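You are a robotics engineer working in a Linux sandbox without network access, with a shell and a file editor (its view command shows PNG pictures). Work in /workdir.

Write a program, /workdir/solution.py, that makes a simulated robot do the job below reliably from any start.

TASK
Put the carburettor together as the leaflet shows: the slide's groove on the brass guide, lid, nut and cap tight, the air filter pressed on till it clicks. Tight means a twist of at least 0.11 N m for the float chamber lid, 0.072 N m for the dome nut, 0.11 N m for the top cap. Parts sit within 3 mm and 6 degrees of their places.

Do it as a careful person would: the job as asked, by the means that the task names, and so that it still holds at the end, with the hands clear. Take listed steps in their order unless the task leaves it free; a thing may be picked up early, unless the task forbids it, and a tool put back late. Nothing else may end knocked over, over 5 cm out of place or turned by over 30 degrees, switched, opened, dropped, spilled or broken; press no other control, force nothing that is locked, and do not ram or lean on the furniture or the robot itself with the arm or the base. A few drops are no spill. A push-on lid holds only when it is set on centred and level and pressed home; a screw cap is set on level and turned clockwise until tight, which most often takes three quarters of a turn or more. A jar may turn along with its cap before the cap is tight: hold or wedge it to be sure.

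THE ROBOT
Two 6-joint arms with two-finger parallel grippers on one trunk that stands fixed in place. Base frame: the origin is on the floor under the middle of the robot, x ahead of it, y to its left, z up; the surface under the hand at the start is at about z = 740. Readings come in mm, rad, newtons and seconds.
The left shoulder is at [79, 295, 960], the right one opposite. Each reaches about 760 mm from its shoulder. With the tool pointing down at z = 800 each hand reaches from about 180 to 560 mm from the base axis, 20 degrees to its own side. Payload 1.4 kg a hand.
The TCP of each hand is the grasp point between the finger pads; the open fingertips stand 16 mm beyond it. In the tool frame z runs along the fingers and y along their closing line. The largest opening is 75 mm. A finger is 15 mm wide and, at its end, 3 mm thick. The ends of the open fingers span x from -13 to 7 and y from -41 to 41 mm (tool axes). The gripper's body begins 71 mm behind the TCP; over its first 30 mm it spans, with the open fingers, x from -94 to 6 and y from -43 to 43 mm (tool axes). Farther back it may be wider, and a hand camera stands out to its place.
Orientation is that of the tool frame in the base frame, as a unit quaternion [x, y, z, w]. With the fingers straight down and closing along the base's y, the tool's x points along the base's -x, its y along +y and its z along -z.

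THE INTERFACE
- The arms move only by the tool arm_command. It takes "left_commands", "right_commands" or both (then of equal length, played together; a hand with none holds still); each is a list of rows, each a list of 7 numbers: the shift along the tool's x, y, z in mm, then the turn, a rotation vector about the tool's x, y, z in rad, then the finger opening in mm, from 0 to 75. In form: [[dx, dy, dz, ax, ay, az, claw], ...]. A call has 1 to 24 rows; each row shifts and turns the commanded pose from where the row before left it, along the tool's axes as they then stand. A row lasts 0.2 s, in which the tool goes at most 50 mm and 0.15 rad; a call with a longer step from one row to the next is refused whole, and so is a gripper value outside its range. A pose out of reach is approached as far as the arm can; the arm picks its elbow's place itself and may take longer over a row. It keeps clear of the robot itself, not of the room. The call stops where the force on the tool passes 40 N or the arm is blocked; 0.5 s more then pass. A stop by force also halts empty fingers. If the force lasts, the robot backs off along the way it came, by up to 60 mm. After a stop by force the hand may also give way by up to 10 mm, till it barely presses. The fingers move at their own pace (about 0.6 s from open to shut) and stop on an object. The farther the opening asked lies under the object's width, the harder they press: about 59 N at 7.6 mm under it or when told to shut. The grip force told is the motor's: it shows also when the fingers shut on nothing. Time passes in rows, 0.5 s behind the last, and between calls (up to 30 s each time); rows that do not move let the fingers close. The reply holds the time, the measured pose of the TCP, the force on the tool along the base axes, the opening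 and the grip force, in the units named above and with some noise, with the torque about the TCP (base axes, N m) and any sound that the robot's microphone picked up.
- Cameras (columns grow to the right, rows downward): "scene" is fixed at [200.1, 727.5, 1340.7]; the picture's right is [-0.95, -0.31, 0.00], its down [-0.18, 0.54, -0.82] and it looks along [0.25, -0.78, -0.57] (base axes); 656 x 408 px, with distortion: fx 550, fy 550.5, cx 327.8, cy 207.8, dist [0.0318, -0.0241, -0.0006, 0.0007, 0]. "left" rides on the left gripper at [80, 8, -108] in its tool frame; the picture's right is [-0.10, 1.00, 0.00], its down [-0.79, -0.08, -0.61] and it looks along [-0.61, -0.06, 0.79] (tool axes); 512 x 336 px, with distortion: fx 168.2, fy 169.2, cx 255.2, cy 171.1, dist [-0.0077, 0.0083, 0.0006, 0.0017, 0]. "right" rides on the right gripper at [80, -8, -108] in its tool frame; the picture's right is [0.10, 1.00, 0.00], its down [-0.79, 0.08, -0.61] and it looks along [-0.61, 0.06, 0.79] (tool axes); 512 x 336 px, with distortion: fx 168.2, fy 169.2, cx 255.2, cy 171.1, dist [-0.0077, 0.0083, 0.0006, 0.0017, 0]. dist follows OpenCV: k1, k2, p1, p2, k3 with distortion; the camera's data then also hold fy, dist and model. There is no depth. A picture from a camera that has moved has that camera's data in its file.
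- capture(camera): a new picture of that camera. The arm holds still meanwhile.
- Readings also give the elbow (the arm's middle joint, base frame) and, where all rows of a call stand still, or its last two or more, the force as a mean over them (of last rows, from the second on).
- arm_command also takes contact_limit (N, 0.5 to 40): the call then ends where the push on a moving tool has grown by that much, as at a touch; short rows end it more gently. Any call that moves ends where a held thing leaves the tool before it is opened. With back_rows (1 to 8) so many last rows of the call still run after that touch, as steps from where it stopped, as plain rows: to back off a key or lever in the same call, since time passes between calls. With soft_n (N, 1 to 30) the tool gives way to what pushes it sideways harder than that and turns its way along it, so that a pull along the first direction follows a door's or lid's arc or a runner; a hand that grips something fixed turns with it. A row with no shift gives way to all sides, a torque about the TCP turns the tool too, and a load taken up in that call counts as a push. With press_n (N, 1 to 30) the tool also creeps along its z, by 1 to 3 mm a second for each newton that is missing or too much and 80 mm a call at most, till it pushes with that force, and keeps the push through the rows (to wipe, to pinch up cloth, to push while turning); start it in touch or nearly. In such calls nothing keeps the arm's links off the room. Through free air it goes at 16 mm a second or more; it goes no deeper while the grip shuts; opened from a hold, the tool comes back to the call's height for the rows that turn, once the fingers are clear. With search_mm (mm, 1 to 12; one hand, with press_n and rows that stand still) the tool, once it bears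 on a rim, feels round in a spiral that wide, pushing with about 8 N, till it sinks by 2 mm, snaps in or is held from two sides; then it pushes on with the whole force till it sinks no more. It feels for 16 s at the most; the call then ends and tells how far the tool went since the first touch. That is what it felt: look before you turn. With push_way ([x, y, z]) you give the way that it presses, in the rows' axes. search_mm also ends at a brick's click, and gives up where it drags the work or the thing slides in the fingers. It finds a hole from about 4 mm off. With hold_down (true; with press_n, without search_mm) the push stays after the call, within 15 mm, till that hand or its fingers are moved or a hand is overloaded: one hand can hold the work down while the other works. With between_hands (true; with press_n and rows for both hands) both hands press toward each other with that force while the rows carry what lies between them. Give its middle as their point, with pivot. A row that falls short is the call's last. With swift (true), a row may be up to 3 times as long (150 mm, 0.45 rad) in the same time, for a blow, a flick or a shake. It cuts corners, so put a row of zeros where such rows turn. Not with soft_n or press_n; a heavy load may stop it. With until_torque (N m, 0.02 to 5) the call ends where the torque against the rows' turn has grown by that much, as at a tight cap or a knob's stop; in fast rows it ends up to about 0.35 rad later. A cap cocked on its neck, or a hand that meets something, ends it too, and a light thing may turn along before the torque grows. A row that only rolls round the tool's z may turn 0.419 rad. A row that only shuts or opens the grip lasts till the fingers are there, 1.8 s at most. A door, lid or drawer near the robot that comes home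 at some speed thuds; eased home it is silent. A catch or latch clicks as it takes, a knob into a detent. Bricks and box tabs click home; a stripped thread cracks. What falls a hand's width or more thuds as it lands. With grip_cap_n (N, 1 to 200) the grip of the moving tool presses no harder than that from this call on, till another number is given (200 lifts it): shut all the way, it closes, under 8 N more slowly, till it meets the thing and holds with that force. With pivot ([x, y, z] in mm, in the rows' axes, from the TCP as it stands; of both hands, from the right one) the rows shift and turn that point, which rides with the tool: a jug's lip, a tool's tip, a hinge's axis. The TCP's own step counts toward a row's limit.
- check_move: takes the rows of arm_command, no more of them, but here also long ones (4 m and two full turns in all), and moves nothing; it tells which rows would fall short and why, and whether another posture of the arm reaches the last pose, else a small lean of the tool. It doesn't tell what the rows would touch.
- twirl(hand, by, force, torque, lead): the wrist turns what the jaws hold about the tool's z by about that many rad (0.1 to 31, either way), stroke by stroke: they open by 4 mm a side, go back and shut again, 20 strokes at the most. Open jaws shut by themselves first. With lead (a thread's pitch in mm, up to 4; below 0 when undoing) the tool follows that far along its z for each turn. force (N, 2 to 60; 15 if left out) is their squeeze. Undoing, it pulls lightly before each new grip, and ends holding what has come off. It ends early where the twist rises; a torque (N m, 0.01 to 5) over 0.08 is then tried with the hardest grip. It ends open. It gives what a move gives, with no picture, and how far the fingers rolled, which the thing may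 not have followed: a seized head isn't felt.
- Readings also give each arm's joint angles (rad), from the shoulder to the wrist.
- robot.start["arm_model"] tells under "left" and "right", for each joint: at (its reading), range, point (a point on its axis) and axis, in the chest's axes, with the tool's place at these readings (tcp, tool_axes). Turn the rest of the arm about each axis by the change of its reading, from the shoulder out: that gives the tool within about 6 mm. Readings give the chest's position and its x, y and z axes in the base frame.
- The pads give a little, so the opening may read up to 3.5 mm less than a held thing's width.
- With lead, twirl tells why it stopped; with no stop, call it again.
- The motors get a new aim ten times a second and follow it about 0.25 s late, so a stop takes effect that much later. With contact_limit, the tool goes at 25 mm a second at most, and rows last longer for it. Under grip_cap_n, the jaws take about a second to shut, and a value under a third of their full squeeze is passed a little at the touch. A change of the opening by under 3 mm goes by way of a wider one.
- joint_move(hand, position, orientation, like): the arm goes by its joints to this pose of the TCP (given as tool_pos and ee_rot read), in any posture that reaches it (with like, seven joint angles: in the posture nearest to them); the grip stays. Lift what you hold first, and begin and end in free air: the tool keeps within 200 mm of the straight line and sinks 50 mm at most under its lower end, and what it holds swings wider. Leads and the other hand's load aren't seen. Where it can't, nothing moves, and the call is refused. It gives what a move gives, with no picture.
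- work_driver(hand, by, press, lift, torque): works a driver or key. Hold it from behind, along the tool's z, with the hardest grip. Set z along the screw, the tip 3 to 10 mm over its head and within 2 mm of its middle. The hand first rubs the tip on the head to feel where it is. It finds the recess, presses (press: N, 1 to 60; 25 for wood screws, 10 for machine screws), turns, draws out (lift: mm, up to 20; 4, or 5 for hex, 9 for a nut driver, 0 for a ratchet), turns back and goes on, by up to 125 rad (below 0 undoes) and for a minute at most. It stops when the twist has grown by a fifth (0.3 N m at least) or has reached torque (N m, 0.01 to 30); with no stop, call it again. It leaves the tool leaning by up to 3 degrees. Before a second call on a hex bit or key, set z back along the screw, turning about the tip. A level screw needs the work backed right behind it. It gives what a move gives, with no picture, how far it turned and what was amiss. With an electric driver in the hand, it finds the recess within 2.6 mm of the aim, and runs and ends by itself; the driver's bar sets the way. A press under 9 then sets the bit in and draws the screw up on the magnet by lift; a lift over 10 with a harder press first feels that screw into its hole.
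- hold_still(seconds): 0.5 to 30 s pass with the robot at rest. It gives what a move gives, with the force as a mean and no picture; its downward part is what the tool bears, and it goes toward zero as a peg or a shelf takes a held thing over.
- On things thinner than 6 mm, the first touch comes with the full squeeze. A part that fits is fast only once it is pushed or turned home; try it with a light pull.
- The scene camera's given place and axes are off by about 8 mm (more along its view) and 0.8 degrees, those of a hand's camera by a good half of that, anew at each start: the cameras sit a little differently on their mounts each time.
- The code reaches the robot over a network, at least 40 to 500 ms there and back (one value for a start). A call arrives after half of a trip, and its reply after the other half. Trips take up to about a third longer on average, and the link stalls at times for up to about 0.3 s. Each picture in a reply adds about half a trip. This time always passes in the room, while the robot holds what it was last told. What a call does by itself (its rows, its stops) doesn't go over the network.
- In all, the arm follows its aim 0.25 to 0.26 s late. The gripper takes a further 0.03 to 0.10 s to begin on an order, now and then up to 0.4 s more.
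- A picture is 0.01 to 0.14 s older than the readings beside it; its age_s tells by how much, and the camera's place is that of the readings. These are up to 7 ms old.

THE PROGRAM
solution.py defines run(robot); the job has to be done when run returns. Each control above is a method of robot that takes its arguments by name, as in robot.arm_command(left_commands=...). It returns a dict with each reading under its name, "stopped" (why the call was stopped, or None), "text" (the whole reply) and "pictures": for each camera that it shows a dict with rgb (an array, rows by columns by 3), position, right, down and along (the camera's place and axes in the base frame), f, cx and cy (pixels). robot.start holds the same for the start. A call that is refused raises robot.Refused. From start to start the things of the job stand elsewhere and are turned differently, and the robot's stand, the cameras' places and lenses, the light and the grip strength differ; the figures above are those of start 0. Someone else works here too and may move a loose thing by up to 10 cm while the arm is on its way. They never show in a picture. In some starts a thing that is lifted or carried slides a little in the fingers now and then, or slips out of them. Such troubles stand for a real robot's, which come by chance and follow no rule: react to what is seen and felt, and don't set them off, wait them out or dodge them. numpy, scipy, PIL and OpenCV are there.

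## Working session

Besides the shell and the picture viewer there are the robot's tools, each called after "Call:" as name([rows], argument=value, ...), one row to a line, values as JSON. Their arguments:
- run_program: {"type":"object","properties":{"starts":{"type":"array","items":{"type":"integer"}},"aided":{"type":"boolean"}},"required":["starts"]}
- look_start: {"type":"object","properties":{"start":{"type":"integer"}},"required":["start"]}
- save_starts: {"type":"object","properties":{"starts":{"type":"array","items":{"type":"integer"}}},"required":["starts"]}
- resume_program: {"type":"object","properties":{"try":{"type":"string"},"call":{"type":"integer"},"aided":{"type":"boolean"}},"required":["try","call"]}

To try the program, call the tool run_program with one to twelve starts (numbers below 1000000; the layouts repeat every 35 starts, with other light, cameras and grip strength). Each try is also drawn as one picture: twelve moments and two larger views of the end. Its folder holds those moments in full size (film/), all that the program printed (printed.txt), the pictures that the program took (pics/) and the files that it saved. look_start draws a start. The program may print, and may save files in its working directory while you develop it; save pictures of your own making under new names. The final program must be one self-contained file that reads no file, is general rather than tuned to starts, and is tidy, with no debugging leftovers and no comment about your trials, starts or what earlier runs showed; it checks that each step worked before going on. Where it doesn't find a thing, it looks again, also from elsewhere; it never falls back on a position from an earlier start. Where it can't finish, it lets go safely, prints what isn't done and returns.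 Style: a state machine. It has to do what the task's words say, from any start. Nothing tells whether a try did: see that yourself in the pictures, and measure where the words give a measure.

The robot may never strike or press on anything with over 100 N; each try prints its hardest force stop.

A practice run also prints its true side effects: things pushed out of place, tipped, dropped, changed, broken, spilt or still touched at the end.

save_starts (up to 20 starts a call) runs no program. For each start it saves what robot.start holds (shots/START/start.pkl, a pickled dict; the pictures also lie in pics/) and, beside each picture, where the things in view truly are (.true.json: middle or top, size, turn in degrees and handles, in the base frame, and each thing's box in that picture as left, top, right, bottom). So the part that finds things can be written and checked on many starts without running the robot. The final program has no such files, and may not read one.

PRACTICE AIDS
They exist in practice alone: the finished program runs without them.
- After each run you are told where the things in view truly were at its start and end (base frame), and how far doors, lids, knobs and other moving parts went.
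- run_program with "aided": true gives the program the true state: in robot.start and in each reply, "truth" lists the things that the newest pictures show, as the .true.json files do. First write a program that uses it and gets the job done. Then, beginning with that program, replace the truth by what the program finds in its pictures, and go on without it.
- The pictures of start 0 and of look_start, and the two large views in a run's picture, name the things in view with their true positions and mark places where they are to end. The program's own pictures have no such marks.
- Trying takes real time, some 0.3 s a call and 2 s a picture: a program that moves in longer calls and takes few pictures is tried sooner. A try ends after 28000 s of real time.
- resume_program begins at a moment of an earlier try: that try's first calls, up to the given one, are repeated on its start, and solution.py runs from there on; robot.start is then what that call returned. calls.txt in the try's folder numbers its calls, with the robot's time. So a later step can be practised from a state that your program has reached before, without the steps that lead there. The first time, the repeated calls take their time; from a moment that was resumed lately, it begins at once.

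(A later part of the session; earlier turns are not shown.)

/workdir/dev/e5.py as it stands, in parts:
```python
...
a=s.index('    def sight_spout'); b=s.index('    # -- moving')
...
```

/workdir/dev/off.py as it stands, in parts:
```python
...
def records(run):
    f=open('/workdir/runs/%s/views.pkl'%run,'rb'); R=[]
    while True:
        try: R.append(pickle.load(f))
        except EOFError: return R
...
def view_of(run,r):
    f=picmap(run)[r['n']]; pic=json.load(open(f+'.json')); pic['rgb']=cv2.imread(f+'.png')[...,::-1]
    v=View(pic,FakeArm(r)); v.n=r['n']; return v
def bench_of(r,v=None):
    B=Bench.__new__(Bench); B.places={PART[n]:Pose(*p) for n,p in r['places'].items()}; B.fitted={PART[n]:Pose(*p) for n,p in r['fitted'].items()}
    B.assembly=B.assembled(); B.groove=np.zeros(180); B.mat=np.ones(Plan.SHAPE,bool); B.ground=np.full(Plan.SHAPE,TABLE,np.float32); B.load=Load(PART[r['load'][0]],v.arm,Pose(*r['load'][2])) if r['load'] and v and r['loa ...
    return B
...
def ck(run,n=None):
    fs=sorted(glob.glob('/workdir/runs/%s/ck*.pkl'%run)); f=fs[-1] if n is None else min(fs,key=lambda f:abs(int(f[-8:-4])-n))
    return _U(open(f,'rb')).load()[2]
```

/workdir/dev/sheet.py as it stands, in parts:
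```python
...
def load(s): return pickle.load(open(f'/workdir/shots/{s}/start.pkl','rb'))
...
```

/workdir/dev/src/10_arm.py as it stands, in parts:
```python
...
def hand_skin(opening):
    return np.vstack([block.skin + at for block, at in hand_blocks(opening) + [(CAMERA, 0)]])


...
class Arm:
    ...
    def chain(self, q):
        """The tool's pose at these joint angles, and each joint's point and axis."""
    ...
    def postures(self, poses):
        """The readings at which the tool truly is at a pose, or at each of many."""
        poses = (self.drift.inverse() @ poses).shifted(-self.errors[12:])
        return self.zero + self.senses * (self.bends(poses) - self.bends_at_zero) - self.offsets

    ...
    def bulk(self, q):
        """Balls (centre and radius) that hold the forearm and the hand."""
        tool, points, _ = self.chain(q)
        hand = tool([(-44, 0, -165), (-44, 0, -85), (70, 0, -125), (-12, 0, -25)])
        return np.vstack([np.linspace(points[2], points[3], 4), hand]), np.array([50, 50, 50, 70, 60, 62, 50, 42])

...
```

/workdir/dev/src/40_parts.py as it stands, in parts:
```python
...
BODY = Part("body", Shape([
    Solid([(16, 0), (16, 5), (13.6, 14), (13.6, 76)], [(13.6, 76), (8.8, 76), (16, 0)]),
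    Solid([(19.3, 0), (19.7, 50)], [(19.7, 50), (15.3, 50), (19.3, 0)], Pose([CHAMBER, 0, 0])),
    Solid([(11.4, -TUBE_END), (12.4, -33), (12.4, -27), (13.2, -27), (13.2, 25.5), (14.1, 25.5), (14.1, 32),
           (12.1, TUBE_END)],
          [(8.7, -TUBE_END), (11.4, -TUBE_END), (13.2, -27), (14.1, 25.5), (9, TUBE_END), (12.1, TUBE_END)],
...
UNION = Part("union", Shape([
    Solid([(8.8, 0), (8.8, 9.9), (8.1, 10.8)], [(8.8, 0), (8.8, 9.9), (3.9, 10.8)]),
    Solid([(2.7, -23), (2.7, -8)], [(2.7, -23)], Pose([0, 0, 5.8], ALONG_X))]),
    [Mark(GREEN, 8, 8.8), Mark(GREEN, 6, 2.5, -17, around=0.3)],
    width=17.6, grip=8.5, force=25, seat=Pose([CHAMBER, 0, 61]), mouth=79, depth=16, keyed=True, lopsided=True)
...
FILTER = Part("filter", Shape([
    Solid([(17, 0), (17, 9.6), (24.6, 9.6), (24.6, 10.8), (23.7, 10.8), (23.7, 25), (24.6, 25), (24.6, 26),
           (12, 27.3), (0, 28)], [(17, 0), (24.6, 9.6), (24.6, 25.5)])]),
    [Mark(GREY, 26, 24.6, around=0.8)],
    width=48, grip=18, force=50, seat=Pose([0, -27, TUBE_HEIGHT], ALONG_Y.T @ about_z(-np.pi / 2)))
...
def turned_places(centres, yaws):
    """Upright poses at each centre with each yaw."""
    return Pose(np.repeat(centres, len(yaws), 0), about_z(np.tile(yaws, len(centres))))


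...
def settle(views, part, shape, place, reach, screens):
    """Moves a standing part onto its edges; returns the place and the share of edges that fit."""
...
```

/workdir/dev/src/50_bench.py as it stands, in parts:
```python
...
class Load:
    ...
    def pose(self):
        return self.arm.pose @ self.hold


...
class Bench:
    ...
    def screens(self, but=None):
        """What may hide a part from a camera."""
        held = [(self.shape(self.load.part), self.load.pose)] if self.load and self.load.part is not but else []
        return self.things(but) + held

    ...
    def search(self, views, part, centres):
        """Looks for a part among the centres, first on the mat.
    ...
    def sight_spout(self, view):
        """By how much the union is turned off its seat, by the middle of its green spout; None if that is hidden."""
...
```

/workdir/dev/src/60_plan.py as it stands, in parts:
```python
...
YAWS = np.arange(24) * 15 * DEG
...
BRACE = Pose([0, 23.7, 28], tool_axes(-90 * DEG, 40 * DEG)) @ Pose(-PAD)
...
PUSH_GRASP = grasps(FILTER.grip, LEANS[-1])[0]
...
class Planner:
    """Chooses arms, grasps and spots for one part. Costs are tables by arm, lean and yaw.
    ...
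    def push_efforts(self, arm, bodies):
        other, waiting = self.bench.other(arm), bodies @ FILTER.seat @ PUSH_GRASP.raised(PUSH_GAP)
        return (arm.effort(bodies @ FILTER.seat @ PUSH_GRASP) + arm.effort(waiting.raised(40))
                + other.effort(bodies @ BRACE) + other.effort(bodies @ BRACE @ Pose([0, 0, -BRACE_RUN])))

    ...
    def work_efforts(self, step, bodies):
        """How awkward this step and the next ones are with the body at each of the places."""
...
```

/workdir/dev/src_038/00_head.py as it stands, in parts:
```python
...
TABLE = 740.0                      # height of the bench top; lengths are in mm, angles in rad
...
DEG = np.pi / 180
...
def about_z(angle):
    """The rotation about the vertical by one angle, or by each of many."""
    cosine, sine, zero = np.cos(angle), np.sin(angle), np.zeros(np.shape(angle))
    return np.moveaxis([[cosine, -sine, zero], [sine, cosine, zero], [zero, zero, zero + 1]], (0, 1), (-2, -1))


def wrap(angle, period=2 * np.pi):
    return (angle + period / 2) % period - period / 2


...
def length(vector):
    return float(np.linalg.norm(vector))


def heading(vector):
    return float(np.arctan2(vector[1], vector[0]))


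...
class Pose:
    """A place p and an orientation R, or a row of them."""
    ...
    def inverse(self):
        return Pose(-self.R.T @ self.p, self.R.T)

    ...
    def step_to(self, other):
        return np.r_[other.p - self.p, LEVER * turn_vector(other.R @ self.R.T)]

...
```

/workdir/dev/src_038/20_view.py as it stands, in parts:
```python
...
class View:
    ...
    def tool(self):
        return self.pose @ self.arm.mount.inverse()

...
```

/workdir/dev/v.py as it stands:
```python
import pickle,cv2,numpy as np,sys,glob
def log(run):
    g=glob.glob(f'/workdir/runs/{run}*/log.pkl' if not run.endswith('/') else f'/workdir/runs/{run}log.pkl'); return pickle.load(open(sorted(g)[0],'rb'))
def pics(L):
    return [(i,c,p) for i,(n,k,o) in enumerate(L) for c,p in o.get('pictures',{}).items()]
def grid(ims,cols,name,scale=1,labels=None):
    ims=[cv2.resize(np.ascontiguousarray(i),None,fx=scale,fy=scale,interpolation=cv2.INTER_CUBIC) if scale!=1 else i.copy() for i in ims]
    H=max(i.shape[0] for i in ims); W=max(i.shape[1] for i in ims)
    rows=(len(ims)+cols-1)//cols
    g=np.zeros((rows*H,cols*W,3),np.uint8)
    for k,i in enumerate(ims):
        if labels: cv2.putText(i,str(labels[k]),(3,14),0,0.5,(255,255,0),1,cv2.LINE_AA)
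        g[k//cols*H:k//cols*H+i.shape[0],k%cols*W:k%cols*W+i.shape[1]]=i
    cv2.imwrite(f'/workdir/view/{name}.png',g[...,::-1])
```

```bash
cd /workdir/dev; cat > t64.py <<'E'
from off import *
for run,n in (('039_start51',1010),('039_start39',1028),('039_start41',0),('039_start42',0)):
    if n==0: n=int(sorted(glob.glob('/workdir/runs/%s/ck*.pkl'%run))[-6][-8:-4])
    J=ck(run,n); B=J.bench; pl=Planner(B,BODY)
    centres = np.array([(x, y, TABLE) for x in range(290, 500, 10) for y in range(-180, 181, 10)], float)
    bodies = turned_places(centres, YAWS); e=pl.work_efforts(FILTER,bodies); W=Planner(B,FILTER,without=BODY)
    print(run,[(a.side,(a.offsets/DEG).round(1),a.errors[12:].round(0), Pose().step_to(a.drift).round(0)) for a in B.arms])
    for i in np.argsort(e)[:2]:
        b=bodies[i]
        for arm in B.arms:
            if np.isfinite(W.push_efforts(arm,b)):
                other=B.other(arm); pushing, bracing = b @ FILTER.seat @ PUSH_GRASP, b @ BRACE
                q,oq=arm.postures(pushing),other.postures(bracing)
                (c,r),(oc,orr)=arm.bulk(q),other.bulk(oq); G=np.linalg.norm(c[:,None]-oc,axis=2)-r[:,None]-orr
                print('  ',b.p[:2],round(b.yaw/DEG),arm.side,G.min().round(1),np.unravel_index(G.argmin(),G.shape),'chain off',(arm.chain(q)[0].p-pushing.p).round(0),(other.chain(oq)[0].p-bracing.p).round(0))
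                from scipy.spatial import cKDTree
                print('     true skin gap',cKDTree(pushing(hand_skin(50))).query(bracing(hand_skin(30)))[0].min(),'reckoned',cKDTree(arm.chain(q)[0](hand_skin(50))).query(other.chain(oq)[0](hand_skin(30)))[0].min())
E
python t64.py
```

```text
039_start51 [('left', array([-0.4,  0.1,  0.3,  2.5, -2.3,  3.6]), array([ 2.,  2., -1.]), array([0., 0., 0., 0., 0., 0.])), ('right', array([-0.4,  0.1,  0.3,  2.4,  1.2, -0.8]), array([-2., -2., -0.]), array([-0.,  1., -2., -0., -0., -0.]))]
   [330. 180.] 135 left 10.6 (np.int64(6), np.int64(5)) chain off [ 2.  3. -8.] [ 1. 16. 10.]
     true skin gap 53.30359975970051 reckoned 37.11835194695501
   [320. 180.] 135 left 10.8 (np.int64(6), np.int64(5)) chain off [ 2.  3. -8.] [ 1. 16. 10.]
     true skin gap 53.30359975970051 reckoned 37.304699524889784
039_start39 [('left', array([-0. , -0.3,  0.5,  2.8, -0. ,  2.1]), array([ 2.,  3., -1.]), array([0., 0., 0., 0., 0., 0.])), ('right', array([ 0. , -0.1,  0.3,  2.1,  0.9,  2.2]), array([-2., -3., -1.]), array([-0., -2., -1., -1.,  0., -1.]))]
   [330. 180.] 135 left 13.8 (np.int64(6), np.int64(5)) chain off [ 7. -2. -6.] [ 4. 13.  7.]
     true skin gap 53.30359975970051 reckoned 38.75761557119806
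   [320. 180.] 135 left 13.9 (np.int64(6), np.int64(5)) chain off [ 7. -2. -6.] [ 4. 13.  7.]
     true skin gap 53.30359975970051 reckoned 38.85878924685929
039_start41 [('left', array([-0.3, -0. , -0.1, -1.1,  0.7,  0.3]), array([-4.,  2., -0.]), array([ 5., -1., -3.,  0., -1.,  1.])), ('right', array([-0.4,  0.1,  0.1, -0.6, -1.9,  3.4]), array([ 4., -2.,  0.]), array([0., 0., 0., 0., 0., 0.]))]
   [ 310. -180.] 45 right 22.9 (np.int64(6), np.int64(5)) chain off [-9. -2. -1.] [-5.  0. -1.]
     true skin gap 53.30359975970054 reckoned 48.52918259986097
   [ 320. -170.] 45 right 22.6 (np.int64(6), np.int64(5)) chain off [-9. -2. -1.] [-5. -0. -1.]
     true skin gap 53.30359975970054 reckoned 48.288867667610106
039_start42 [('left', array([-0.2, -0.2, -0.1, -1.4,  1.5, -0.6]), array([2., 0., 0.]), array([ 3., -3.,  0., -0.,  0.,  1.])), ('right', array([-0.2, -0.1, -0.3, -3.5, -1.1, -0.1]), array([-2., -0.,  0.]), array([0., 0., 0., 0., 0., 0.]))]
   [ 290. -180.] 45 right 35.0 (np.int64(7), np.int64(7)) chain off [-11.  -1.   7.] [-15.   4.  -6.]
     true skin gap 53.30359975970054 reckoned 57.33799250267375
   [ 290. -170.] 45 right 35.1 (np.int64(7), np.int64(7)) chain off [-11.  -1.   7.] [-15.   4.  -6.]
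     true skin gap 53.30359975970054 reckoned 57.45906210780166
```

```bash
cd /workdir/dev; cat t52.py; python t52.py 039; python t52.py 038; grep -n "Part(" -A2 src/40_parts.py | head -60
```

```text
import glob,re,numpy as np,sys
w=lambda a:(a+180)%360-180
for f in sorted(sum((glob.glob('/workdir/runs/%s_start*/log.txt'%p) for p in sys.argv[1:]),[])):
    out=[]; last=None; errs=[]; pend=None
    for l in open(f):
        m=re.search(r'spout (-?[\d.]+) TRUE\(uni.* y(-?\d+) t\d+\) TRUE\(bod.* y(-?\d+) t',l)
        if m:
            t=w(int(m[2])-int(m[3])); errs.append(float(m[1])-t)
            if pend is not None: out.append('%d>%d(%s)'%(last,t,pend)); pend=None
            last=t
        m=re.search(r'stroke (-\d+) along (-?\d+) .*lag (\d+) .*TRUE\(nut',l)
        if m and int(m[2])<-8 and last is not None: pend=m[2]+' lag'+m[3]
    if errs: print(f.split('/')[-2][:3],f.split('/')[-2][9:],'err %.1f sd %.1f n%d'%(np.mean(errs),np.std(errs),len(errs)),*out[:4])
039 36 err -1.6 sd 8.2 n103 8>7(-59 lag51) 31>6(-61 lag46)
039 39 err 0.9 sd 0.6 n9 0>-1(-37 lag48)
039 41 err 0.6 sd 1.0 n6
039 42 err -1.4 sd 1.1 n7
039 44 err 1.0 sd 0.4 n7 0>0(-17 lag38)
039 46 err 0.8 sd 1.3 n11 -1>-2(-41 lag31)
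039 48 err -1.1 sd 1.4 n36 -4>-5(-52 lag50) 2>-3(-28 lag45)
039 49 err 1.5 sd 1.3 n7
039 50 err 0.1 sd 0.6 n9 -1>-1(-51 lag46)
039 51 err 2.0 sd 1.5 n6 1>0(-58 lag42)
039 52 err 1.3 sd 1.2 n15 2>1(-43 lag26)
039 54 err 2.6 sd 0.9 n7 -4>-5(-42 lag46)
038 10 err -1.3 sd 0.6 n12
038 18 err -0.2 sd 1.3 n12 1>1(-20 lag54)
038 22 err -0.9 sd 1.0 n66 -6>-6(-22 lag36) 18>-7(-51 lag46) 17>-3(-68 lag43)
038 24 err 1.7 sd 0.8 n18 -10>-10(-19 lag43) -2>-2(-35 lag53)
038 25 err -0.3 sd 0.6 n6
038 26 err 0.6 sd 1.0 n9 1>1(-27 lag41)
038 28 err 0.4 sd 0.8 n9
038 29 err 0.8 sd 1.1 n15
038 30 err -0.6 sd 1.3 n33 0>-7(-45 lag50) 4>0(-29 lag51)
038 32 err -4.0 sd 0.4 n6 6>5(-19 lag37)
038 34 err 0.1 sd 0.9 n9 1>1(-39 lag44)
038 8 err 0.4 sd 1.0 n9
53:        self.twin = Part("toppled " + self.name, Shape([solid.moved(pose) for solid in self.shape.solids]),
54-                         [Mark(self.marks[0].colour, height, mark, around=0.3)], self.width, height, self.force,
55-                         keyed=True, lopsided=True, twin=self, righted=pose @ resting(tilt - RIGHTING).inverse())
--
64:BODY = Part("body", Shape([
65-    Solid([(16, 0), (16, 5), (13.6, 14), (13.6, 76)], [(13.6, 76), (8.8, 76), (16, 0)]),
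66-    Solid([(19.3, 0), (19.7, 50)], [(19.7, 50), (15.3, 50), (19.3, 0)], Pose([CHAMBER, 0, 0])),
--
75:FLOAT = Part("float", Shape([
76-    Solid([(11, 0), (13.7, 2.8), (13.7, 22.6), (11, 26), (1, 26), (1, 36)], [(13.7, 2.8), (13.7, 22.6), (11, 26)])]),
77-    [Mark(BRASS, 22, 13.7)], width=27.4, grip=18, force=25, seat=Pose([CHAMBER, 0, 12]), mouth=50, depth=8)
78:LID = Part("lid", Shape([
79-    Solid([(15, 0), (15, 5.2), (20.8, 5.2), (20.8, 13.6), (9, 13.6), (9, 14.8), (3.8, 14.8), (3.8, 34)],
80-          [(20.8, 5.2), (20.8, 13.6), (3.8, 34)])]),
--
83:UNION = Part("union", Shape([
84-    Solid([(8.8, 0), (8.8, 9.9), (8.1, 10.8)], [(8.8, 0), (8.8, 9.9), (3.9, 10.8)]),
85-    Solid([(2.7, -23), (2.7, -8)], [(2.7, -23)], Pose([0, 0, 5.8], ALONG_X))]),
--
88:NUT = Part("nut", Shape([Solid([(7.4, 0), (7.4, 9)] + DOME, [(7.4, 0)])]), [Mark(BRASS, 8, 7)],
89-           width=14.5, grip=10.5, force=45, seat=Pose([CHAMBER, 0, 71.8]), mouth=79, depth=1, thread=2180 * DEG,
90-           twist=0.072)
91:SLIDE = Part("slide", Shape([Solid([(8.5, 0), (8.5, 30), (2.9, 30), (2.9, 33)], [(8.5, 0), (8.5, 30)])]),
92-             [Mark(GREY, 30, 8.5, around=0.8)],
93-             width=17, grip=26, force=25, seat=Pose([0, 0, 24]), mouth=76, depth=15, keyed=True)
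94:SPRING = Part("spring", Shape([Solid([(6, 0), (6, 30)], [(5.5, 0), (5.5, 30)])]),
95-              [Mark(WIRE, 22, 5.5), Mark(WIRE, 8, 5.5)],
96-              width=12, grip=25, force=12, seat=Pose([0, 0, 54]), mouth=76, depth=13)
97:CAP = Part("cap", Shape([
98-    Solid([(16.6, 0), (16.6, 9.6), (13.2, 14), (9.2, 18), (3.5, 20), (3.5, 25), (2.2, 25), (2.2, 29)],
99-          [(16.6, 0), (16.6, 9.6)])]),
--
102:FILTER = Part("filter", Shape([
103-    Solid([(17, 0), (17, 9.6), (24.6, 9.6), (24.6, 10.8), (23.7, 10.8), (23.7, 25), (24.6, 25), (24.6, 26),
104-           (12, 27.3), (0, 28)], [(17, 0), (24.6, 9.6), (24.6, 25.5)])]),
```

```bash
cd /workdir/dev; sed -n 1,75p src/40_parts.py
```

```text
# ---------------------------------------------------------------- the parts

# Colours as log(red / green) and log(green / blue), and how far each may stray.
GREY, BRASS, GREEN = (0.01, 0.03, 0.1, 0.12), (0.22, 0.62, 0.2, 0.22), (-0.6, 0.43, 0.4, 0.3)
WIRE = (0.095, 0.09, 0.07, 0.06)
RIGHTING = 75 * DEG              # the hand swings a toppled part up so far; the rest it falls by itself


class Mark:
    """A round patch of one colour on a part; the colour is not expected around it."""

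    def __init__(self, colour, height, radius, x=0.0, around=0.6):
        inside = np.vstack([[0, 0, height], circle(0.7 * radius, height, 6)])
        self.colour, self.around, self.x = colour, around, x
        self.points = np.vstack([inside, circle(radius + 4, height, 8)]) + [x, 0, 0]


@dataclass(eq=False)
class Part:
    """What a part looks like, how it is held and where it goes; places are in the body's frame."""
    name: str
    shape: Shape
    marks: list
    width: float                 # between the fingers
    grip: float                  # height of the pads over its foot
    force: float                 # of the grip, N
    seat: Pose = field(default_factory=Pose)     # of its foot when it is home
    mouth: float = 0.0           # height at which its foot meets the bore, stud or thread
    depth: float = 0.0           # how far the hand takes it past the mouth
    thread: float = 0.0          # rad from the first bite to its seat
    twist: float = 0.0           # N m at which it counts as tight
    keyed: bool = False          # whether its turn matters
    lopsided: bool = False       # whether its outline shows its turn
    twin: "Part" = None          # the same part toppled, or standing again
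    righted: Pose = None         # of a toppled part: the frame that is set upright to stand it up

    @property
    def press(self):
        """With so many N on it, the mat holds the body against more than the twist."""
        return 240 * self.twist

    def at_height(self, height):
        return Pose([self.seat.p[0], 0, height])

    def may_topple(self, tilt, middle, mark):
        """Gives the part its twin, which lies with its top toward x and is gripped at its middle."""
        def resting(angle):
            R = turn([0, angle, 0])
            return Pose([-middle * np.sin(angle), 0, -(self.shape.skin @ R[2]).min()], R)

        pose = resting(tilt)
        height = pose(middle * UP)[2]
        self.twin = Part("toppled " + self.name, Shape([solid.moved(pose) for solid in self.shape.solids]),
                         [Mark(self.marks[0].colour, height, mark, around=0.3)], self.width, height, self.force,
                         keyed=True, lopsided=True, twin=self, righted=pose @ resting(tilt - RIGHTING).inverse())


ALONG_X, ALONG_Y = turn([0, np.pi / 2, 0]), turn([-np.pi / 2, 0, 0])

# The body's origin is under the tower; x points to the brass screw and the guide, -y out of the intake.
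CHAMBER, TUBE_HEIGHT, TUBE_END = -46.0, 33.7, 34.0
DOME = [(7 * np.cos(angle), 9.3 + 7 * np.sin(angle)) for angle in np.linspace(0, np.pi / 2, 7)]

BODY = Part("body", Shape([
    Solid([(16, 0), (16, 5), (13.6, 14), (13.6, 76)], [(13.6, 76), (8.8, 76), (16, 0)]),
    Solid([(19.3, 0), (19.7, 50)], [(19.7, 50), (15.3, 50), (19.3, 0)], Pose([CHAMBER, 0, 0])),
    Solid([(11.4, -TUBE_END), (12.4, -33), (12.4, -27), (13.2, -27), (13.2, 25.5), (14.1, 25.5), (14.1, 32),
           (12.1, TUBE_END)],
          [(8.7, -TUBE_END), (11.4, -TUBE_END), (13.2, -27), (14.1, 25.5), (9, TUBE_END), (12.1, TUBE_END)],
          Pose([0, 0, TUBE_HEIGHT], ALONG_Y)),
    Solid([(2, 12), (2, 20), (4.3, 20), (4.3, 24.4)], [(4.3, 24.4)], Pose([0, 0, 28.8], ALONG_X))]),
    [Mark(GREY, 75, 13.6, around=0.4), Mark(GREY, 49, 19.7, CHAMBER), Mark(GREY, 40, 13.6, around=0),
     Mark(GREY, 12, 12, around=0)],
    width=27.2, grip=64, force=55, keyed=True, lopsided=True)
FLOAT = Part("float", Shape([
```

```bash
cd /workdir/dev; cat > t65.py <<'E'
import glob,re,numpy as np,sys
w=lambda a:(a+180)%360-180
for f in sorted(sum((glob.glob('/workdir/runs/%s_start*/log.txt'%p) for p in sys.argv[1:]),[])):
    first=None; seq=[]; prev=None
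    for l in open(f):
        m=re.search(r'CHECKED union .*TRUE\(uni.* y(-?\d+) t\d+\) TRUE\(bod.* y(-?\d+) t',l)
        if m: first=w(int(m[1])-int(m[2]))
        m=re.search(r'spout (\S+) TRUE\(uni.* y(-?\d+) t\d+\) TRUE\(bod.* y(-?\d+) t',l)
        if m:
            t=w(int(m[2])-int(m[3]))
            if prev!='s': seq.append('%d'%t)
            prev='s'; continue
        m=re.search(r'stroke (-?\d+) along (-?\d+) turned (\d+).*TRUE\(nut',l)
        if m and int(m[3])>2050: seq.append('[%s/%s/%s]'%m.groups())
        if re.search(r'STRAIGHTEN|CHECK\b',l): prev=None
    print(f.split('/')[-2][:3],f.split('/')[-2][9:],'ins',first,' '.join(seq[:12]))
E
python t65.py 038 039
```

```text
038 10 ins 0 [-88/0/2120] -1 1 2 [-88/-31/2176] 1
038 18 ins -2 [-90/0/2119] -4 -4 1 [-88/-20/2188] 1
038 22 ins 3 [-83/1/2120] 4 -6 [-88/-22/2186] -6 [60/0/2121] 52 52 48 48 18 18
038 24 ins -27 [-90/-0/2119] -28 -10 [-89/-19/2190] -10 [60/-6/2115] -9 -2 [-94/-35/2173] -2
038 25 ins 3 [-83/-1/2119] 1 [-90/-41/2167] 0
038 26 ins -1 [-93/-1/2118] -3 1 [-90/-27/2181] 1
038 28 ins -2 [-80/1/2120] -1 0 [-89/-8/2201] 0
038 29 ins 0 [-85/1/2120] -10 -3 -3 0 [-88/-27/2181] -1
038 30 ins 0 [-88/-0/2119] -16 -3 -2 -3 -3 -2 0 [-88/-45/2163] -7 [60/1/2121] -3
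038 32 ins -1 [-105/-1/2118] 6 [-90/-19/2189] 5
038 34 ins -3 [-86/0/2120] -3 1 [-88/-39/2169] 1
038 8 ins 0 [-114/0/2120] 19 2 [-89/-30/2178] 1
039 36 ins 1 [-94/0/2120] 8 8 8 7 8 8 8 [-87/-59/2149] 7 [59/-9/2112] 62
039 39 ins 3 [-88/-0/2119] 6 0 [-88/-37/2171] -1
039 41 ins 3 [-88/-0/2119] 1 [-89/-23/2186] 0
039 42 ins -1 [-74/0/2072] [-47/-1/2118] -5 4 [-91/0/2210] [-29/-0/2238] [-28/-10/2256] 3
039 44 ins -2 [-87/1/2120] 9 0 [-88/-17/2191] 0
039 46 ins 3 [-89/1/2120] 3 3 -1 [-88/-41/2167] -2
039 48 ins -1 [-94/0/2119] -5 -4 -4 -4 -4 -4 -4 [-89/-52/2155] -5 [59/0/2121] -2
039 49 ins 2 [-96/0/2119] 4 0 [-89/-46/2163] -1
039 50 ins 1 [-93/0/2119] -1 -1 [-89/-51/2157] -1
039 51 ins -1 [-87/1/2120] 1 [-87/-58/2150] 0
039 52 ins 0 [-104/-1/2118] 2 1 2 2 [-90/-43/2166] 1
039 54 ins 2 [-95/-0/2119] -4 -4 [-89/-42/2166] -5
```

```bash
cd /workdir/dev; cat t62.py; cat devlog.py | head -80; grep -h "hardest\|stopped" /workdir/runs/03[6789]_start*/log.txt | head
```

```text
import glob,re,numpy as np,sys
S={'lid':[],'nut':[],'cap':[]}
for f in sorted(sum((glob.glob('/workdir/runs/%s_start*/log.txt'%p) for p in sys.argv[1:]),[])):
    L={'lid':[],'nut':[],'cap':[]}
    for l in open(f):
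        m=re.search(r'stroke (-\d+) along (-?\d+) turned (\d+).*lag (-?\d+) (-?[\d.]+) TRUE\((...)',l)
        if m: L[m[6]].append([float(x) for x in m.groups()[:5]])
    out=f.split('/')[-2][9:]
    for k,a in L.items():
        a=np.array(a)
        if not len(a) or not (a[:,1]<-8).any(): continue
        i=np.argmax(a[:,1]<-8); free=a[max(i-5,0):i]; net=a[i,3:]-np.median(free[:,3:],0); S[k].append([*net,a[i,2]])
        out+=' | %s %4d al%3d lag%3d tz %.2f (%.2f)'%(k,a[i,2],-a[i,1],*net,np.median(free[:,4]))
    print(out)
for k,a in S.items(): print(k,np.percentile(np.array(a),[0,10,50,90,100],axis=0).T.round(2).tolist())


# ================================================================ development only
import pickle, time as _time, traceback, os, glob, json, sys
np.set_printoptions(precision=1, suppress=True, linewidth=200)
DEBUG = None; MOST_TROUBLES = 6
class _D: robot=None; snaps=0; out=open('log.txt','w',buffering=1); views=open('views.pkl','wb'); calls=open('calls.pkl','wb'); arms=[]; state=''; step=''; truth={}; marks=[]
class Logged:
    def __init__(s,robot): s._r=robot; s.start=robot.start; s.Refused=robot.Refused; s.t0=_time.time(); s.n=0; s.pics=0; s.time=0; s.last=robot.start; s.see(robot.start)
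    def see(s,o):
        if o.get('truth') is not None: _D.truth={t['name'].split()[-1]:t for t in o['truth']}
    def __getattr__(s,n):
        if n.startswith('__'): raise AttributeError(n)
        def f(**k):
            s.n+=1
            o=getattr(s._r,n)(**k); s.time=o.get('time',s.time); s.pics+=n=='capture'; s.see(o)
            if n=='capture': s.last=o
            pickle.dump((s.n,n,_D.state,{a:b for a,b in o.items() if a.startswith(('left_','right_','time'))},{a.side:(a.aim,a.bias,a.friction) for a in _D.arms}),_D.calls); _D.calls.flush()
            x={a:b for a,b in o.items() if not a.startswith(('left_','right_','chest','left joints','right joints')) and a not in('text','time','pictures','truth','taken','stops so far') and b}
            if x: note('   [%s]'%n,x)
            return o
        return f
def note(*a): print('%4d %5.0f'%(_D.robot.n,_D.robot.time),*a,file=_D.out)
def truly(part):
    t=_D.truth.get(part.name)
    return '' if not t else 'TRUE(%s %d,%d z%d y%d t%d)'%(part.name[:3],*t['centre'][:2],t['foot_top_z'][0]-740,t['yaw'],t['tilt'])
def versus(part,pose):
    if part.righted:
        t=_D.truth.get(part.twin.name); return t and 'vs(%.0f %.0f tilt %d yaw %d mine %d)'%(*(pose.p[:2]-t['centre'][:2]),t['tilt'],t['yaw'],pose.yaw/DEG)
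    t=_D.truth.get(part.name)
    if not t: return ''
    mid=pose({'body':[-21,4,38],'union':[-7,0,5.4]}.get(part.name,[0,0,part.shape.height/2]))
    d=mid-t['centre']
    return 'vs(%.1f %.1f %.1f%s%s)'%(*d,' y%.0f'%(wrap(pose.yaw-t['yaw']*DEG)/DEG) if part.keyed else '',' TILT%d'%t['tilt'] if t['tilt']>1 else '')
def _flat(P): return (P.p,P.R)
def keep(B,v):
    a=v.arm
    pickle.dump(dict(n=v.n,side=a.side,pose=_flat(v.pose),q=v.q,opening=v.opening,mount=_flat(a.mount),cast=a.cast,state=_D.state,step=_D.step,
        places={p.name:_flat(P) for p,P in B.places.items()},fitted={p.name:_flat(P) for p,P in B.fitted.items()},
        load=B.load and (B.load.part.name,B.load.arm.side,_flat(B.load.hold)),truth=v.truth),_D.views); _D.views.flush()
_capture=Bench.capture
def _cap(self,arm):
    v=_capture(self,arm); v.n=_D.robot.n; v.truth=_D.truth; return v
Bench.capture=_cap
def snap(*a): pass
class _P(pickle.Pickler):
    def persistent_id(s,o):
        if isinstance(o,Logged): return 'robot'
        if isinstance(o,Part): return 'c:'+o.name.upper()
        if isinstance(o,type) and globals().get(o.__name__) is o and o.__module__==__name__: return 'c:'+o.__name__
class _U(pickle.Unpickler):
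    def persistent_load(s,i): return _D.robot if i=='robot' else globals()[i[10:]].twin if 'TOPPLED' in i else globals()[i[2:]]
def entered(job,state):
    _D.arms=job.bench.arms; _D.state=state.name; _D.step=job.step.name if job.done!=STEPS else ''
    note(state.name,_D.step)
    if state is State.CHOOSE and job.tries==0: _D.marks.append('%s@%d'%(_D.step[:3],_D.robot.n))
    if state is State.RECOVER or state is State.CHOOSE and (job.tries==0 or job.step is FILTER if job.done!=STEPS else False):
        job.bench.link.readings=dict(job.bench.link.readings,pictures={})
        _P(open('ck%04d.pkl'%_D.robot.n,'wb')).dump((_D.robot.n,state.name,job))
def run(robot):
    _D.robot=robot=Logged(robot)
    try:
        if RESUME:
            robot.n,name,job=_U(open(RESUME,'rb')).load(); job.run(State[name])
        else: Job(robot).run()
    except Exception: traceback.print_exc(file=sys.stdout,limit=-3); traceback.print_exc(file=_D.out)
    finally: print(*_D.marks,'calls',robot.n,'pics',robot.pics,'real %.0f s'%(_time.time()-robot.t0),'cpu %.0f'%_time.process_time())
 803  1548    [arm_command] {'stopped': 'stopped in row 5 (right hand): the arm was blocked; the commanded pose is now the measured one', 'stopped in row 5 (right hand)': 'the arm was blocked; the commanded pose is now the measured one'}
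 805  1549 TROUBLE PUSH_ON the arm stopped: stopped in row 5 (right hand): the arm was blocked; the commanded pose is now the measured one
1016  1973    [arm_command] {'stopped': 'stopped in row 5 (left hand): the arm was blocked; the commanded pose is now the measured one', 'stopped in row 5 (left hand)': 'the arm was blocked; the commanded pose is now the measured one'}
1018  1975 TROUBLE PUSH_ON the arm stopped: stopped in row 5 (left hand): the arm was blocked; the commanded pose is now the measured one
1034  2022    [arm_command] {'stopped': 'stopped in row 11 (right hand): the arm was blocked; the commanded pose is now the measured one', 'stopped in row 11 (right hand)': 'the arm was blocked; the commanded pose is now the measured one'}
1036  2024 TROUBLE SET_DOWN the arm stopped: stopped in row 11 (right hand): the arm was blocked; the commanded pose is now the measured one
1044  2038    [arm_command] {'stopped': 'stopped in row 8 (right hand): the arm was blocked; the commanded pose is now the measured one', 'stopped in row 8 (right hand)': 'the arm was blocked; the commanded pose is now the measured one'}
1046  2039 TROUBLE SET_DOWN the arm stopped: stopped in row 8 (right hand): the arm was blocked; the commanded pose is now the measured one
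1659  3414    [arm_command] {'stopped': 'stopped in row 5 (left hand): the arm was blocked; the commanded pose is now the measured one', 'stopped in row 5 (left hand)': 'the arm was blocked; the commanded pose is now the measured one'}
1661  3415 TROUBLE PUSH_ON the arm stopped: stopped in row 5 (left hand): the arm was blocked; the commanded pose is now the measured one
```

```bash
cd /workdir/dev; cat > t66.py <<'E'
import glob,pickle,numpy as np,sys,re
np.set_printoptions(precision=1,suppress=True,linewidth=170)
S={'lid':[],'nut':[],'cap':[]}
for d in sorted(sum((glob.glob('/workdir/runs/%s_start*/'%p) for p in sys.argv[1:]),[])):
    f=open(d+'calls.pkl','rb'); C={}
    while True:
        try: c=pickle.load(f); C[c[0]]=c
        except EOFError: break
    for l in open(d+'log.txt'):
        m=re.search(r'^ *(\d+) .*stroke (-\d+) along (-?\d+) turned (\d+).*TRUE\((...)',l)
        if m and int(m[3])<-8:
            n=int(m[1]); best=max((np.linalg.norm(C[k][3][s+'_ft_force']),k,s) for k in range(n-5,n) for s in ('left','right') if k in C and s+'_ft_force' in C[k][3] and C[k][2]=='SCREW')
            S[m[5]].append([best[0],*C[best[1]][3][best[2]+'_ft_force']])
for k,a in S.items(): print(k,len(a),np.percentile(np.array(a),[0,10,50,90,100],axis=0).T.round(1).tolist())
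E
python t66.py 038 039
```

```text
lid 24 [[20.4, 21.1, 22.7, 26.0, 27.5], [-6.2, -3.6, 3.3, 5.4, 6.0], [-6.8, -3.1, 1.4, 3.3, 5.4], [20.0, 20.6, 22.4, 25.3, 27.2]]
nut 30 [[13.3, 14.2, 15.9, 17.7, 20.5], [-11.6, -2.9, 3.5, 5.3, 7.9], [-6.3, -4.0, 3.2, 4.6, 5.0], [12.3, 13.1, 14.6, 16.4, 16.6]]
cap 24 [[21.3, 21.8, 22.5, 23.6, 25.8], [1.2, 2.1, 3.8, 5.0, 6.5], [-5.6, -3.8, 1.5, 4.1, 5.0], [20.8, 21.2, 21.8, 23.0, 25.2]]
```

```bash
cd /workdir/dev; cat t57.py; sed -n 70,110p off.py
```

```text
from off import *
E=[];runs=[];none={}
for run in sorted(sum((glob.glob('/workdir/runs/%s_start*'%p) for p in ('036','037','038')),[])):
    run=run.split('/')[-1]; A=records(run)
    R=[r for r in A if r['state'] in('STRAIGHTEN','CHECK') and 'nut' in r['fitted'] and 'body' in r['places'] and 'body' in r['truth'] and 'union' in r['truth'] and r['truth']['body']['tilt']<1 and r['step']=='nut']
    for r in R[:16]:
        v=view_of(run,r); B=bench_of(r,v); T=r['truth']
        if v.tool.p[2]<835: continue
        P,s=settle([v],BODY,B.assembly,B.places[BODY],4,B.screens(BODY)); B.places[BODY]=P
        if s<0.3: continue
        a=B.sight_spout(v); none.setdefault(run[2:3]+run[9:],[]).append(a is None)
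        if a is not None: E.append(wrap(a-(T['union']['yaw']-T['body']['yaw'])*DEG)/DEG); runs.append(run)
E=np.array(E); runs=np.array(runs); M=np.array([E[runs==r].mean() for r in sorted(set(runs))])
print(len(E),E.std(),np.sort(abs(E))[-5:],M.mean(),M.std(),abs(M).max()); print({k:'%d/%d'%(sum(n),len(n)) for k,n in none.items() if any(n)})
    return dict(zip(ns[::-1],[d+'pics/'+f for f in fs[::-1]]))
def view_of(run,r):
    f=picmap(run)[r['n']]; pic=json.load(open(f+'.json')); pic['rgb']=cv2.imread(f+'.png')[...,::-1]
    v=View(pic,FakeArm(r)); v.n=r['n']; return v
def bench_of(r,v=None):
    B=Bench.__new__(Bench); B.places={PART[n]:Pose(*p) for n,p in r['places'].items()}; B.fitted={PART[n]:Pose(*p) for n,p in r['fitted'].items()}
    B.assembly=B.assembled(); B.groove=np.zeros(180); B.mat=np.ones(Plan.SHAPE,bool); B.ground=np.full(Plan.SHAPE,TABLE,np.float32); B.load=Load(PART[r['load'][0]],v.arm,Pose(*r['load'][2])) if r['load'] and v and r['load'][1]==r['side'] else None
    return B
def snap(*a): pass
def versus(*a): return ''
def moves(run):
    last={}
    for r in records(run):
        for n,t in r['truth'].items():
            if n not in PART: continue
            c=np.array(t['centre'][:2]+[t['foot_top_z'][0]])
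            if n in last and n not in r['fitted'] and not(r['load'] and r['load'][0]==n) and last[n][3]!=n and (length(c-last[n][0])>4 or abs(t['tilt']-last[n][2])>5) and not (n=='body' and r['state']=='SCREW'):
                print('  ',run,n,'calls',last[n][1],r['n'],r['state'],r['step'],last[n][0],'->',c,'tilt',t['tilt'])
            last[n]=(c,r['n'],t['tilt'],r['load'] and r['load'][0])
class _Dummy:
    Refused=KeyError
class _U(pickle.Unpickler):
    def persistent_load(s,i): return _Dummy() if i=='robot' else globals()[i[10:]].twin if 'TOPPLED' in i else globals()[i[2:]]
def ck(run,n=None):
    fs=sorted(glob.glob('/workdir/runs/%s/ck*.pkl'%run)); f=fs[-1] if n is None else min(fs,key=lambda f:abs(int(f[-8:-4])-n))
    return _U(open(f,'rb')).load()[2]
```

```bash
cd /workdir/dev; cat > t67.py <<'E'
from off import *
D=[]
for run in sorted(sum((glob.glob('/workdir/runs/%s_start*'%p) for p in ('036','037','038','039')),[])):
    run=run.split('/')[-1]; A=records(run)
    R=[r for r in A if r['state'] in('STRAIGHTEN','CHECK') and 'nut' in r['fitted'] and 'body' in r['places'] and 'body' in r['truth'] and 'union' in r['truth'] and r['truth']['body']['tilt']<1 and r['step']=='nut']
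    for r in R[:14]:
        v=view_of(run,r); B=bench_of(r,v); T=r['truth']
        if v.tool.p[2]<835: continue
        P,s=settle([v],BODY,B.assembly,B.places[BODY],4,B.screens(BODY)); B.places[BODY]=P
        if s<0.3: continue
        a=B.sight_spout(v); t=(T['union']['yaw']-T['body']['yaw'])*DEG
        eye=(P@UNION.seat@Pose(R=about_z(t))).inverse()(v.pose.p)
        D.append((run,r['n'],np.nan if a is None else wrap(a-t)/DEG,heading(-eye)/DEG,length(eye[:2]),eye[2],wrap(P.yaw-T['body']['yaw']*DEG)/DEG))
pickle.dump(D,open('spout.pkl','wb'))
X=np.array([d[2:] for d in D])
for a in range(-180,180,20):
    m=(X[:,1]>=a)&(X[:,1]<a+20)
    if m.any(): print(a,m.sum(),'none',np.isnan(X[m,0]).sum(),'mean %.1f sd %.1f max %.1f'%(np.nanmean(X[m,0]),np.nanstd(X[m,0]),np.nanmax(abs(X[m,0]))),'r %.0f z %.0f'%tuple(X[m,2:4].mean(0)),'bodyyaw err %.1f sd %.1f'%(X[m,4].mean(),X[m,4].std()))
E
time python t67.py 2>&1 | grep -v Warn
```

```text
-180 27 none 7 mean 0.0 sd 1.1 max 2.0 r 87 z 166 bodyyaw err 0.0 sd 0.5
-160 51 none 11 mean -0.1 sd 1.1 max 2.9 r 86 z 180 bodyyaw err -0.2 sd 0.5
-140 25 none 0 mean 0.3 sd 1.4 max 3.1 r 87 z 180 bodyyaw err -0.0 sd 0.6
-120 15 none 0 mean 1.4 sd 1.5 max 3.6 r 88 z 174 bodyyaw err 0.0 sd 0.5
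-100 13 none 0 mean 1.3 sd 1.6 max 4.0 r 92 z 165 bodyyaw err 0.1 sd 0.5
-80 5 none 0 mean 0.9 sd 1.1 max 2.9 r 75 z 176 bodyyaw err 0.1 sd 0.2
-60 12 none 0 mean 0.2 sd 1.6 max 4.3 r 87 z 178 bodyyaw err 0.3 sd 0.4
-40 6 none 0 mean 1.1 sd 0.8 max 2.1 r 93 z 189 bodyyaw err -0.2 sd 0.2
-20 14 none 0 mean 0.5 sd 0.9 max 2.4 r 83 z 168 bodyyaw err 0.0 sd 0.3
0 11 none 0 mean 0.9 sd 1.7 max 4.5 r 86 z 165 bodyyaw err -0.1 sd 0.5
20 6 none 0 mean 0.3 sd 1.0 max 1.7 r 87 z 190 bodyyaw err 0.2 sd 0.2
40 6 none 0 mean 1.2 sd 1.3 max 2.7 r 94 z 189 bodyyaw err -0.4 sd 0.3
60 1 none 0 mean -2.6 sd 0.0 max 2.6 r 79 z 182 bodyyaw err 0.6 sd 0.0
80 2 none 0 mean -0.2 sd 1.8 max 2.0 r 101 z 173 bodyyaw err -0.3 sd 0.1
100 6 none 0 mean 0.2 sd 1.0 max 1.7 r 80 z 173 bodyyaw err -0.1 sd 0.6
120 34 none 3 mean 0.5 sd 1.1 max 2.9 r 83 z 184 bodyyaw err -0.1 sd 0.5
140 22 none 4 mean 0.8 sd 0.9 max 3.2 r 87 z 181 bodyyaw err -0.0 sd 0.5
160 57 none 8 mean 0.5 sd 1.3 max 4.2 r 84 z 166 bodyyaw err -0.0 sd 0.4
real	0m41.724s
user	0m41.571s
sys	0m0.701s
```

```bash
cd /workdir/dev; cat src/30_shape.py | sed -n 95,215p; sed -n 78,112p src/40_parts.py
```

```text
def edge_totals(views, shape, pose, others, screens=()):
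    """How well the shape lies on the views' edges at each of other poses near the given one."""
    totals = np.zeros(len(others.p))
    for view in views:
        points, _, normals = seen_edges(view, shape, pose, screens)
        if len(points) > 10:
            totals += edge_score(view, view.project(others(points)), normals).sum(1)
    return totals


def best_of(views, shape, pose, others, screens=()):
    totals = edge_totals(views, shape, pose, others, screens)
    return others[totals.argmax()] if totals.any() else pose


def joined(rows):
    return Pose(np.concatenate([row.p for row in rows]), np.concatenate([row.R for row in rows]))


def shifted_by(pose, shifts):
    return Pose(pose.p + shifts, np.tile(pose.R, (len(shifts), 1, 1)))


def turned_by(pose, angles, centre=None):
    """The pose turned by each angle about an upright axis through its own place, or through centre."""
    centre, R = pose.p if centre is None else centre, about_z(angles)
    return Pose(centre + R @ (pose.p - centre), R @ pose.R)


def level_shifts(reach, cell):
    ticks = np.arange(-reach, reach + cell / 2, cell)
    return np.array([[x, y, 0] for x in ticks for y in ticks if x * x + y * y <= 1.1 * reach * reach])


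def edge_misses(view, pixels, normals, reach):
    """How far along its normal each point's nearest clear edge lies, and how much it counts."""
    ticks = np.arange(-reach - 0.5, reach + 0.51, 0.25)
    across, along = edge_strength(view, pixels[:, None] + normals[:, None] * ticks[:, None], normals[:, None])
    middle = across[:, 1:-1]
    peak = (middle >= across[:, :-2]) & (middle > across[:, 2:]) & (middle > 1.3 * along[:, 1:-1])
    worth = peak * np.tanh(middle / 0.12) * np.exp(-0.5 * (ticks[1:-1] / reach) ** 2)
    row, at = np.arange(len(pixels)), worth.argmax(1) + 1
    before, top, after = across[row, at - 1], across[row, at], across[row, at + 1]
    fine = np.clip((after - before) / (2 * (2 * top - before - after) + 1e-9), -0.5, 0.5)
    return ticks[at] + 0.25 * fine, (worth.max(1) > 0) * np.tanh(top / 0.1)


LEVEL = (20, 20, 0, 0, 0, 0)              # a round thing that stands on a known height
LEVEL_TURNED = (20, 20, 0, 0, 0, 200)     # one whose turn shows as well


def refine(views, shape, pose, spread, expected=None, axes=np.eye(3), screens=(), reaches=(2.5, 1.5, 1.5, 1, 1)):
    """Moves a shape onto the edges in the views.

    spread tells how far it may stray from expected along and about axes (turns times LEVER).
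    Returns the pose and the share of its edge points that lie on edges."""
    expected = expected or pose
    freedom = np.kron(np.eye(2), axes) * np.array(spread, float)
    share = 0.0
    for reach in reaches:
        rows, misses, worths = [], [], []
        for view in views:
            points, pixels, normals = seen_edges(view, shape, pose, screens)
            if len(points) > 5:
                miss, worth = edge_misses(view, pixels, normals, reach)
                world = pose(points)
                slope = np.stack([((view.project(world + 0.1 * way) - pixels) * normals).sum(1) / 0.1
                                  for way in np.eye(3)], 1)
                rows.append(np.c_[slope, np.cross(world - pose.p, slope) / LEVER] @ freedom)
                misses.append(miss)
                worths.append(worth)
        if not rows:
            return pose, 0.0
        A, miss, worth = np.vstack(rows), np.concatenate(misses), np.concatenate(worths)
        strayed, step = np.linalg.pinv(freedom) @ expected.step_to(pose), np.zeros(6)
        for _ in range(3):
            left = miss - A @ step
            weight = (worth / (1 + (left / (0.35 * reach)) ** 2) / 0.6 ** 2)[:, None]
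            step = np.linalg.solve(A.T @ (weight * A) + np.eye(6), (weight * A).T @ miss - strayed)
        pose = pose.stepped(freedom @ step)
        share = float((worth * (np.abs(left) < 0.6)).sum() / max(len(left), 40))
    return pose, share


# The edges of a finger that its camera sees against the bench, and how far a camera may be off its mount.
FINGER_EDGES = [((7, 2.5, 14), (7, 4.5, 3), 7), ((7.3, 2.6, -1), (6.7, 20.6, -44), 24),
                ((-12, -0.2, 5.8), (-50, 2.5, -35.7), 20)]
MOUNT_SPREAD = np.array([4, 4, 5, 1, 1, 1])


def finger_edges(view, mount):
    """Points on the fingers' edges in the tool frame, their pixels and their normals."""
    lines = [(np.linspace(*edge) + [0, view.opening / 2, 0]) * [1, side, 1]
             for edge in FINGER_EDGES for side in (-1, 1)]
    along = np.vstack([unit(np.gradient(view.project(line, mount), axis=0)) for line in lines])
    points = np.vstack(lines)
    return points, view.project(points, mount), np.c_[-along[:, 1], along[:, 0]]


def fit_mount(views, given):
    """Where the camera truly sits on its hand, from the fingers in its pictures."""
    shifts = np.mgrid[-10:11, -9:10, -14:15].reshape(3, -1).T.astype(float)
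    score = -0.02 * (shifts ** 2).sum(1)
    for view in views[:4]:
        points, _, normals = finger_edges(view, given)
        score += edge_score(view, view.project(points - shifts[:, None], given), normals).sum(1)
    mount = given.shifted(shifts[score.argmax()])
    for reach in (2, 2, 1.5, 1, 1):
        rows, misses = [np.diag(1 / MOUNT_SPREAD)], [-given.step_to(mount) / MOUNT_SPREAD]
        for view in views:
            points, pixels, normals = finger_edges(view, mount)
            miss, worth = edge_misses(view, pixels, normals, reach)
            weight = np.sqrt(worth / (1 + (miss / (0.3 * reach)) ** 2) / len(views)) / 0.5
            slope = [((view.project(points, mount.stepped(0.01 * way)) - pixels) * normals).sum(1) / 0.01
                     for way in np.eye(6)]
            rows.append((slope * weight).T)
            misses.append(miss * weight)
        mount = mount.stepped(np.linalg.lstsq(np.vstack(rows), np.concatenate(misses), rcond=None)[0])
    return mount


LID = Part("lid", Shape([
    Solid([(15, 0), (15, 5.2), (20.8, 5.2), (20.8, 13.6), (9, 13.6), (9, 14.8), (3.8, 14.8), (3.8, 34)],
          [(20.8, 5.2), (20.8, 13.6), (3.8, 34)])]),
    [Mark(GREY, 13, 20.8), Mark(BRASS, 28, 3, around=0.3)],
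    width=41.6, grip=12, force=45, seat=Pose([CHAMBER, 0, 45]), mouth=50, depth=2, thread=1080 * DEG, twist=0.11)
UNION = Part("union", Shape([
    Solid([(8.8, 0), (8.8, 9.9), (8.1, 10.8)], [(8.8, 0), (8.8, 9.9), (3.9, 10.8)]),
    Solid([(2.7, -23), (2.7, -8)], [(2.7, -23)], Pose([0, 0, 5.8], ALONG_X))]),
    [Mark(GREEN, 8, 8.8), Mark(GREEN, 6, 2.5, -17, around=0.3)],
    width=17.6, grip=8.5, force=25, seat=Pose([CHAMBER, 0, 61]), mouth=79, depth=16, keyed=True, lopsided=True)
NUT = Part("nut", Shape([Solid([(7.4, 0), (7.4, 9)] + DOME, [(7.4, 0)])]), [Mark(BRASS, 8, 7)],
           width=14.5, grip=10.5, force=45, seat=Pose([CHAMBER, 0, 71.8]), mouth=79, depth=1, thread=2180 * DEG,
           twist=0.072)
SLIDE = Part("slide", Shape([Solid([(8.5, 0), (8.5, 30), (2.9, 30), (2.9, 33)], [(8.5, 0), (8.5, 30)])]),
             [Mark(GREY, 30, 8.5, around=0.8)],
             width=17, grip=26, force=25, seat=Pose([0, 0, 24]), mouth=76, depth=15, keyed=True)
SPRING = Part("spring", Shape([Solid([(6, 0), (6, 30)], [(5.5, 0), (5.5, 30)])]),
              [Mark(WIRE, 22, 5.5), Mark(WIRE, 8, 5.5)],
              width=12, grip=25, force=12, seat=Pose([0, 0, 54]), mouth=76, depth=13)
CAP = Part("cap", Shape([
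    Solid([(16.6, 0), (16.6, 9.6), (13.2, 14), (9.2, 18), (3.5, 20), (3.5, 25), (2.2, 25), (2.2, 29)],
          [(16.6, 0), (16.6, 9.6)])]),
    [Mark(GREY, 9, 16.6), Mark(BRASS, 24, 2.5, around=0.3)],
    width=33.2, grip=8, force=45, seat=Pose([0, 0, 70]), mouth=76, depth=3, thread=1080 * DEG, twist=0.11)
FILTER = Part("filter", Shape([
    Solid([(17, 0), (17, 9.6), (24.6, 9.6), (24.6, 10.8), (23.7, 10.8), (23.7, 25), (24.6, 25), (24.6, 26),
           (12, 27.3), (0, 28)], [(17, 0), (24.6, 9.6), (24.6, 25.5)])]),
    [Mark(GREY, 26, 24.6, around=0.8)],
    width=48, grip=18, force=50, seat=Pose([0, -27, TUBE_HEIGHT], ALONG_Y.T @ about_z(-np.pi / 2)))

STEPS = [FLOAT, LID, UNION, NUT, SLIDE, SPRING, CAP, FILTER]           # in the leaflet's order
BY_LOOKS = [BODY, FILTER, UNION, LID, CAP, FLOAT, NUT, SLIDE, SPRING]  # the easiest to tell first
HIDDEN = (FLOAT, SLIDE)                                                # out of sight once they are home

FLOAT.may_topple(90 * DEG, 13, 13)
```

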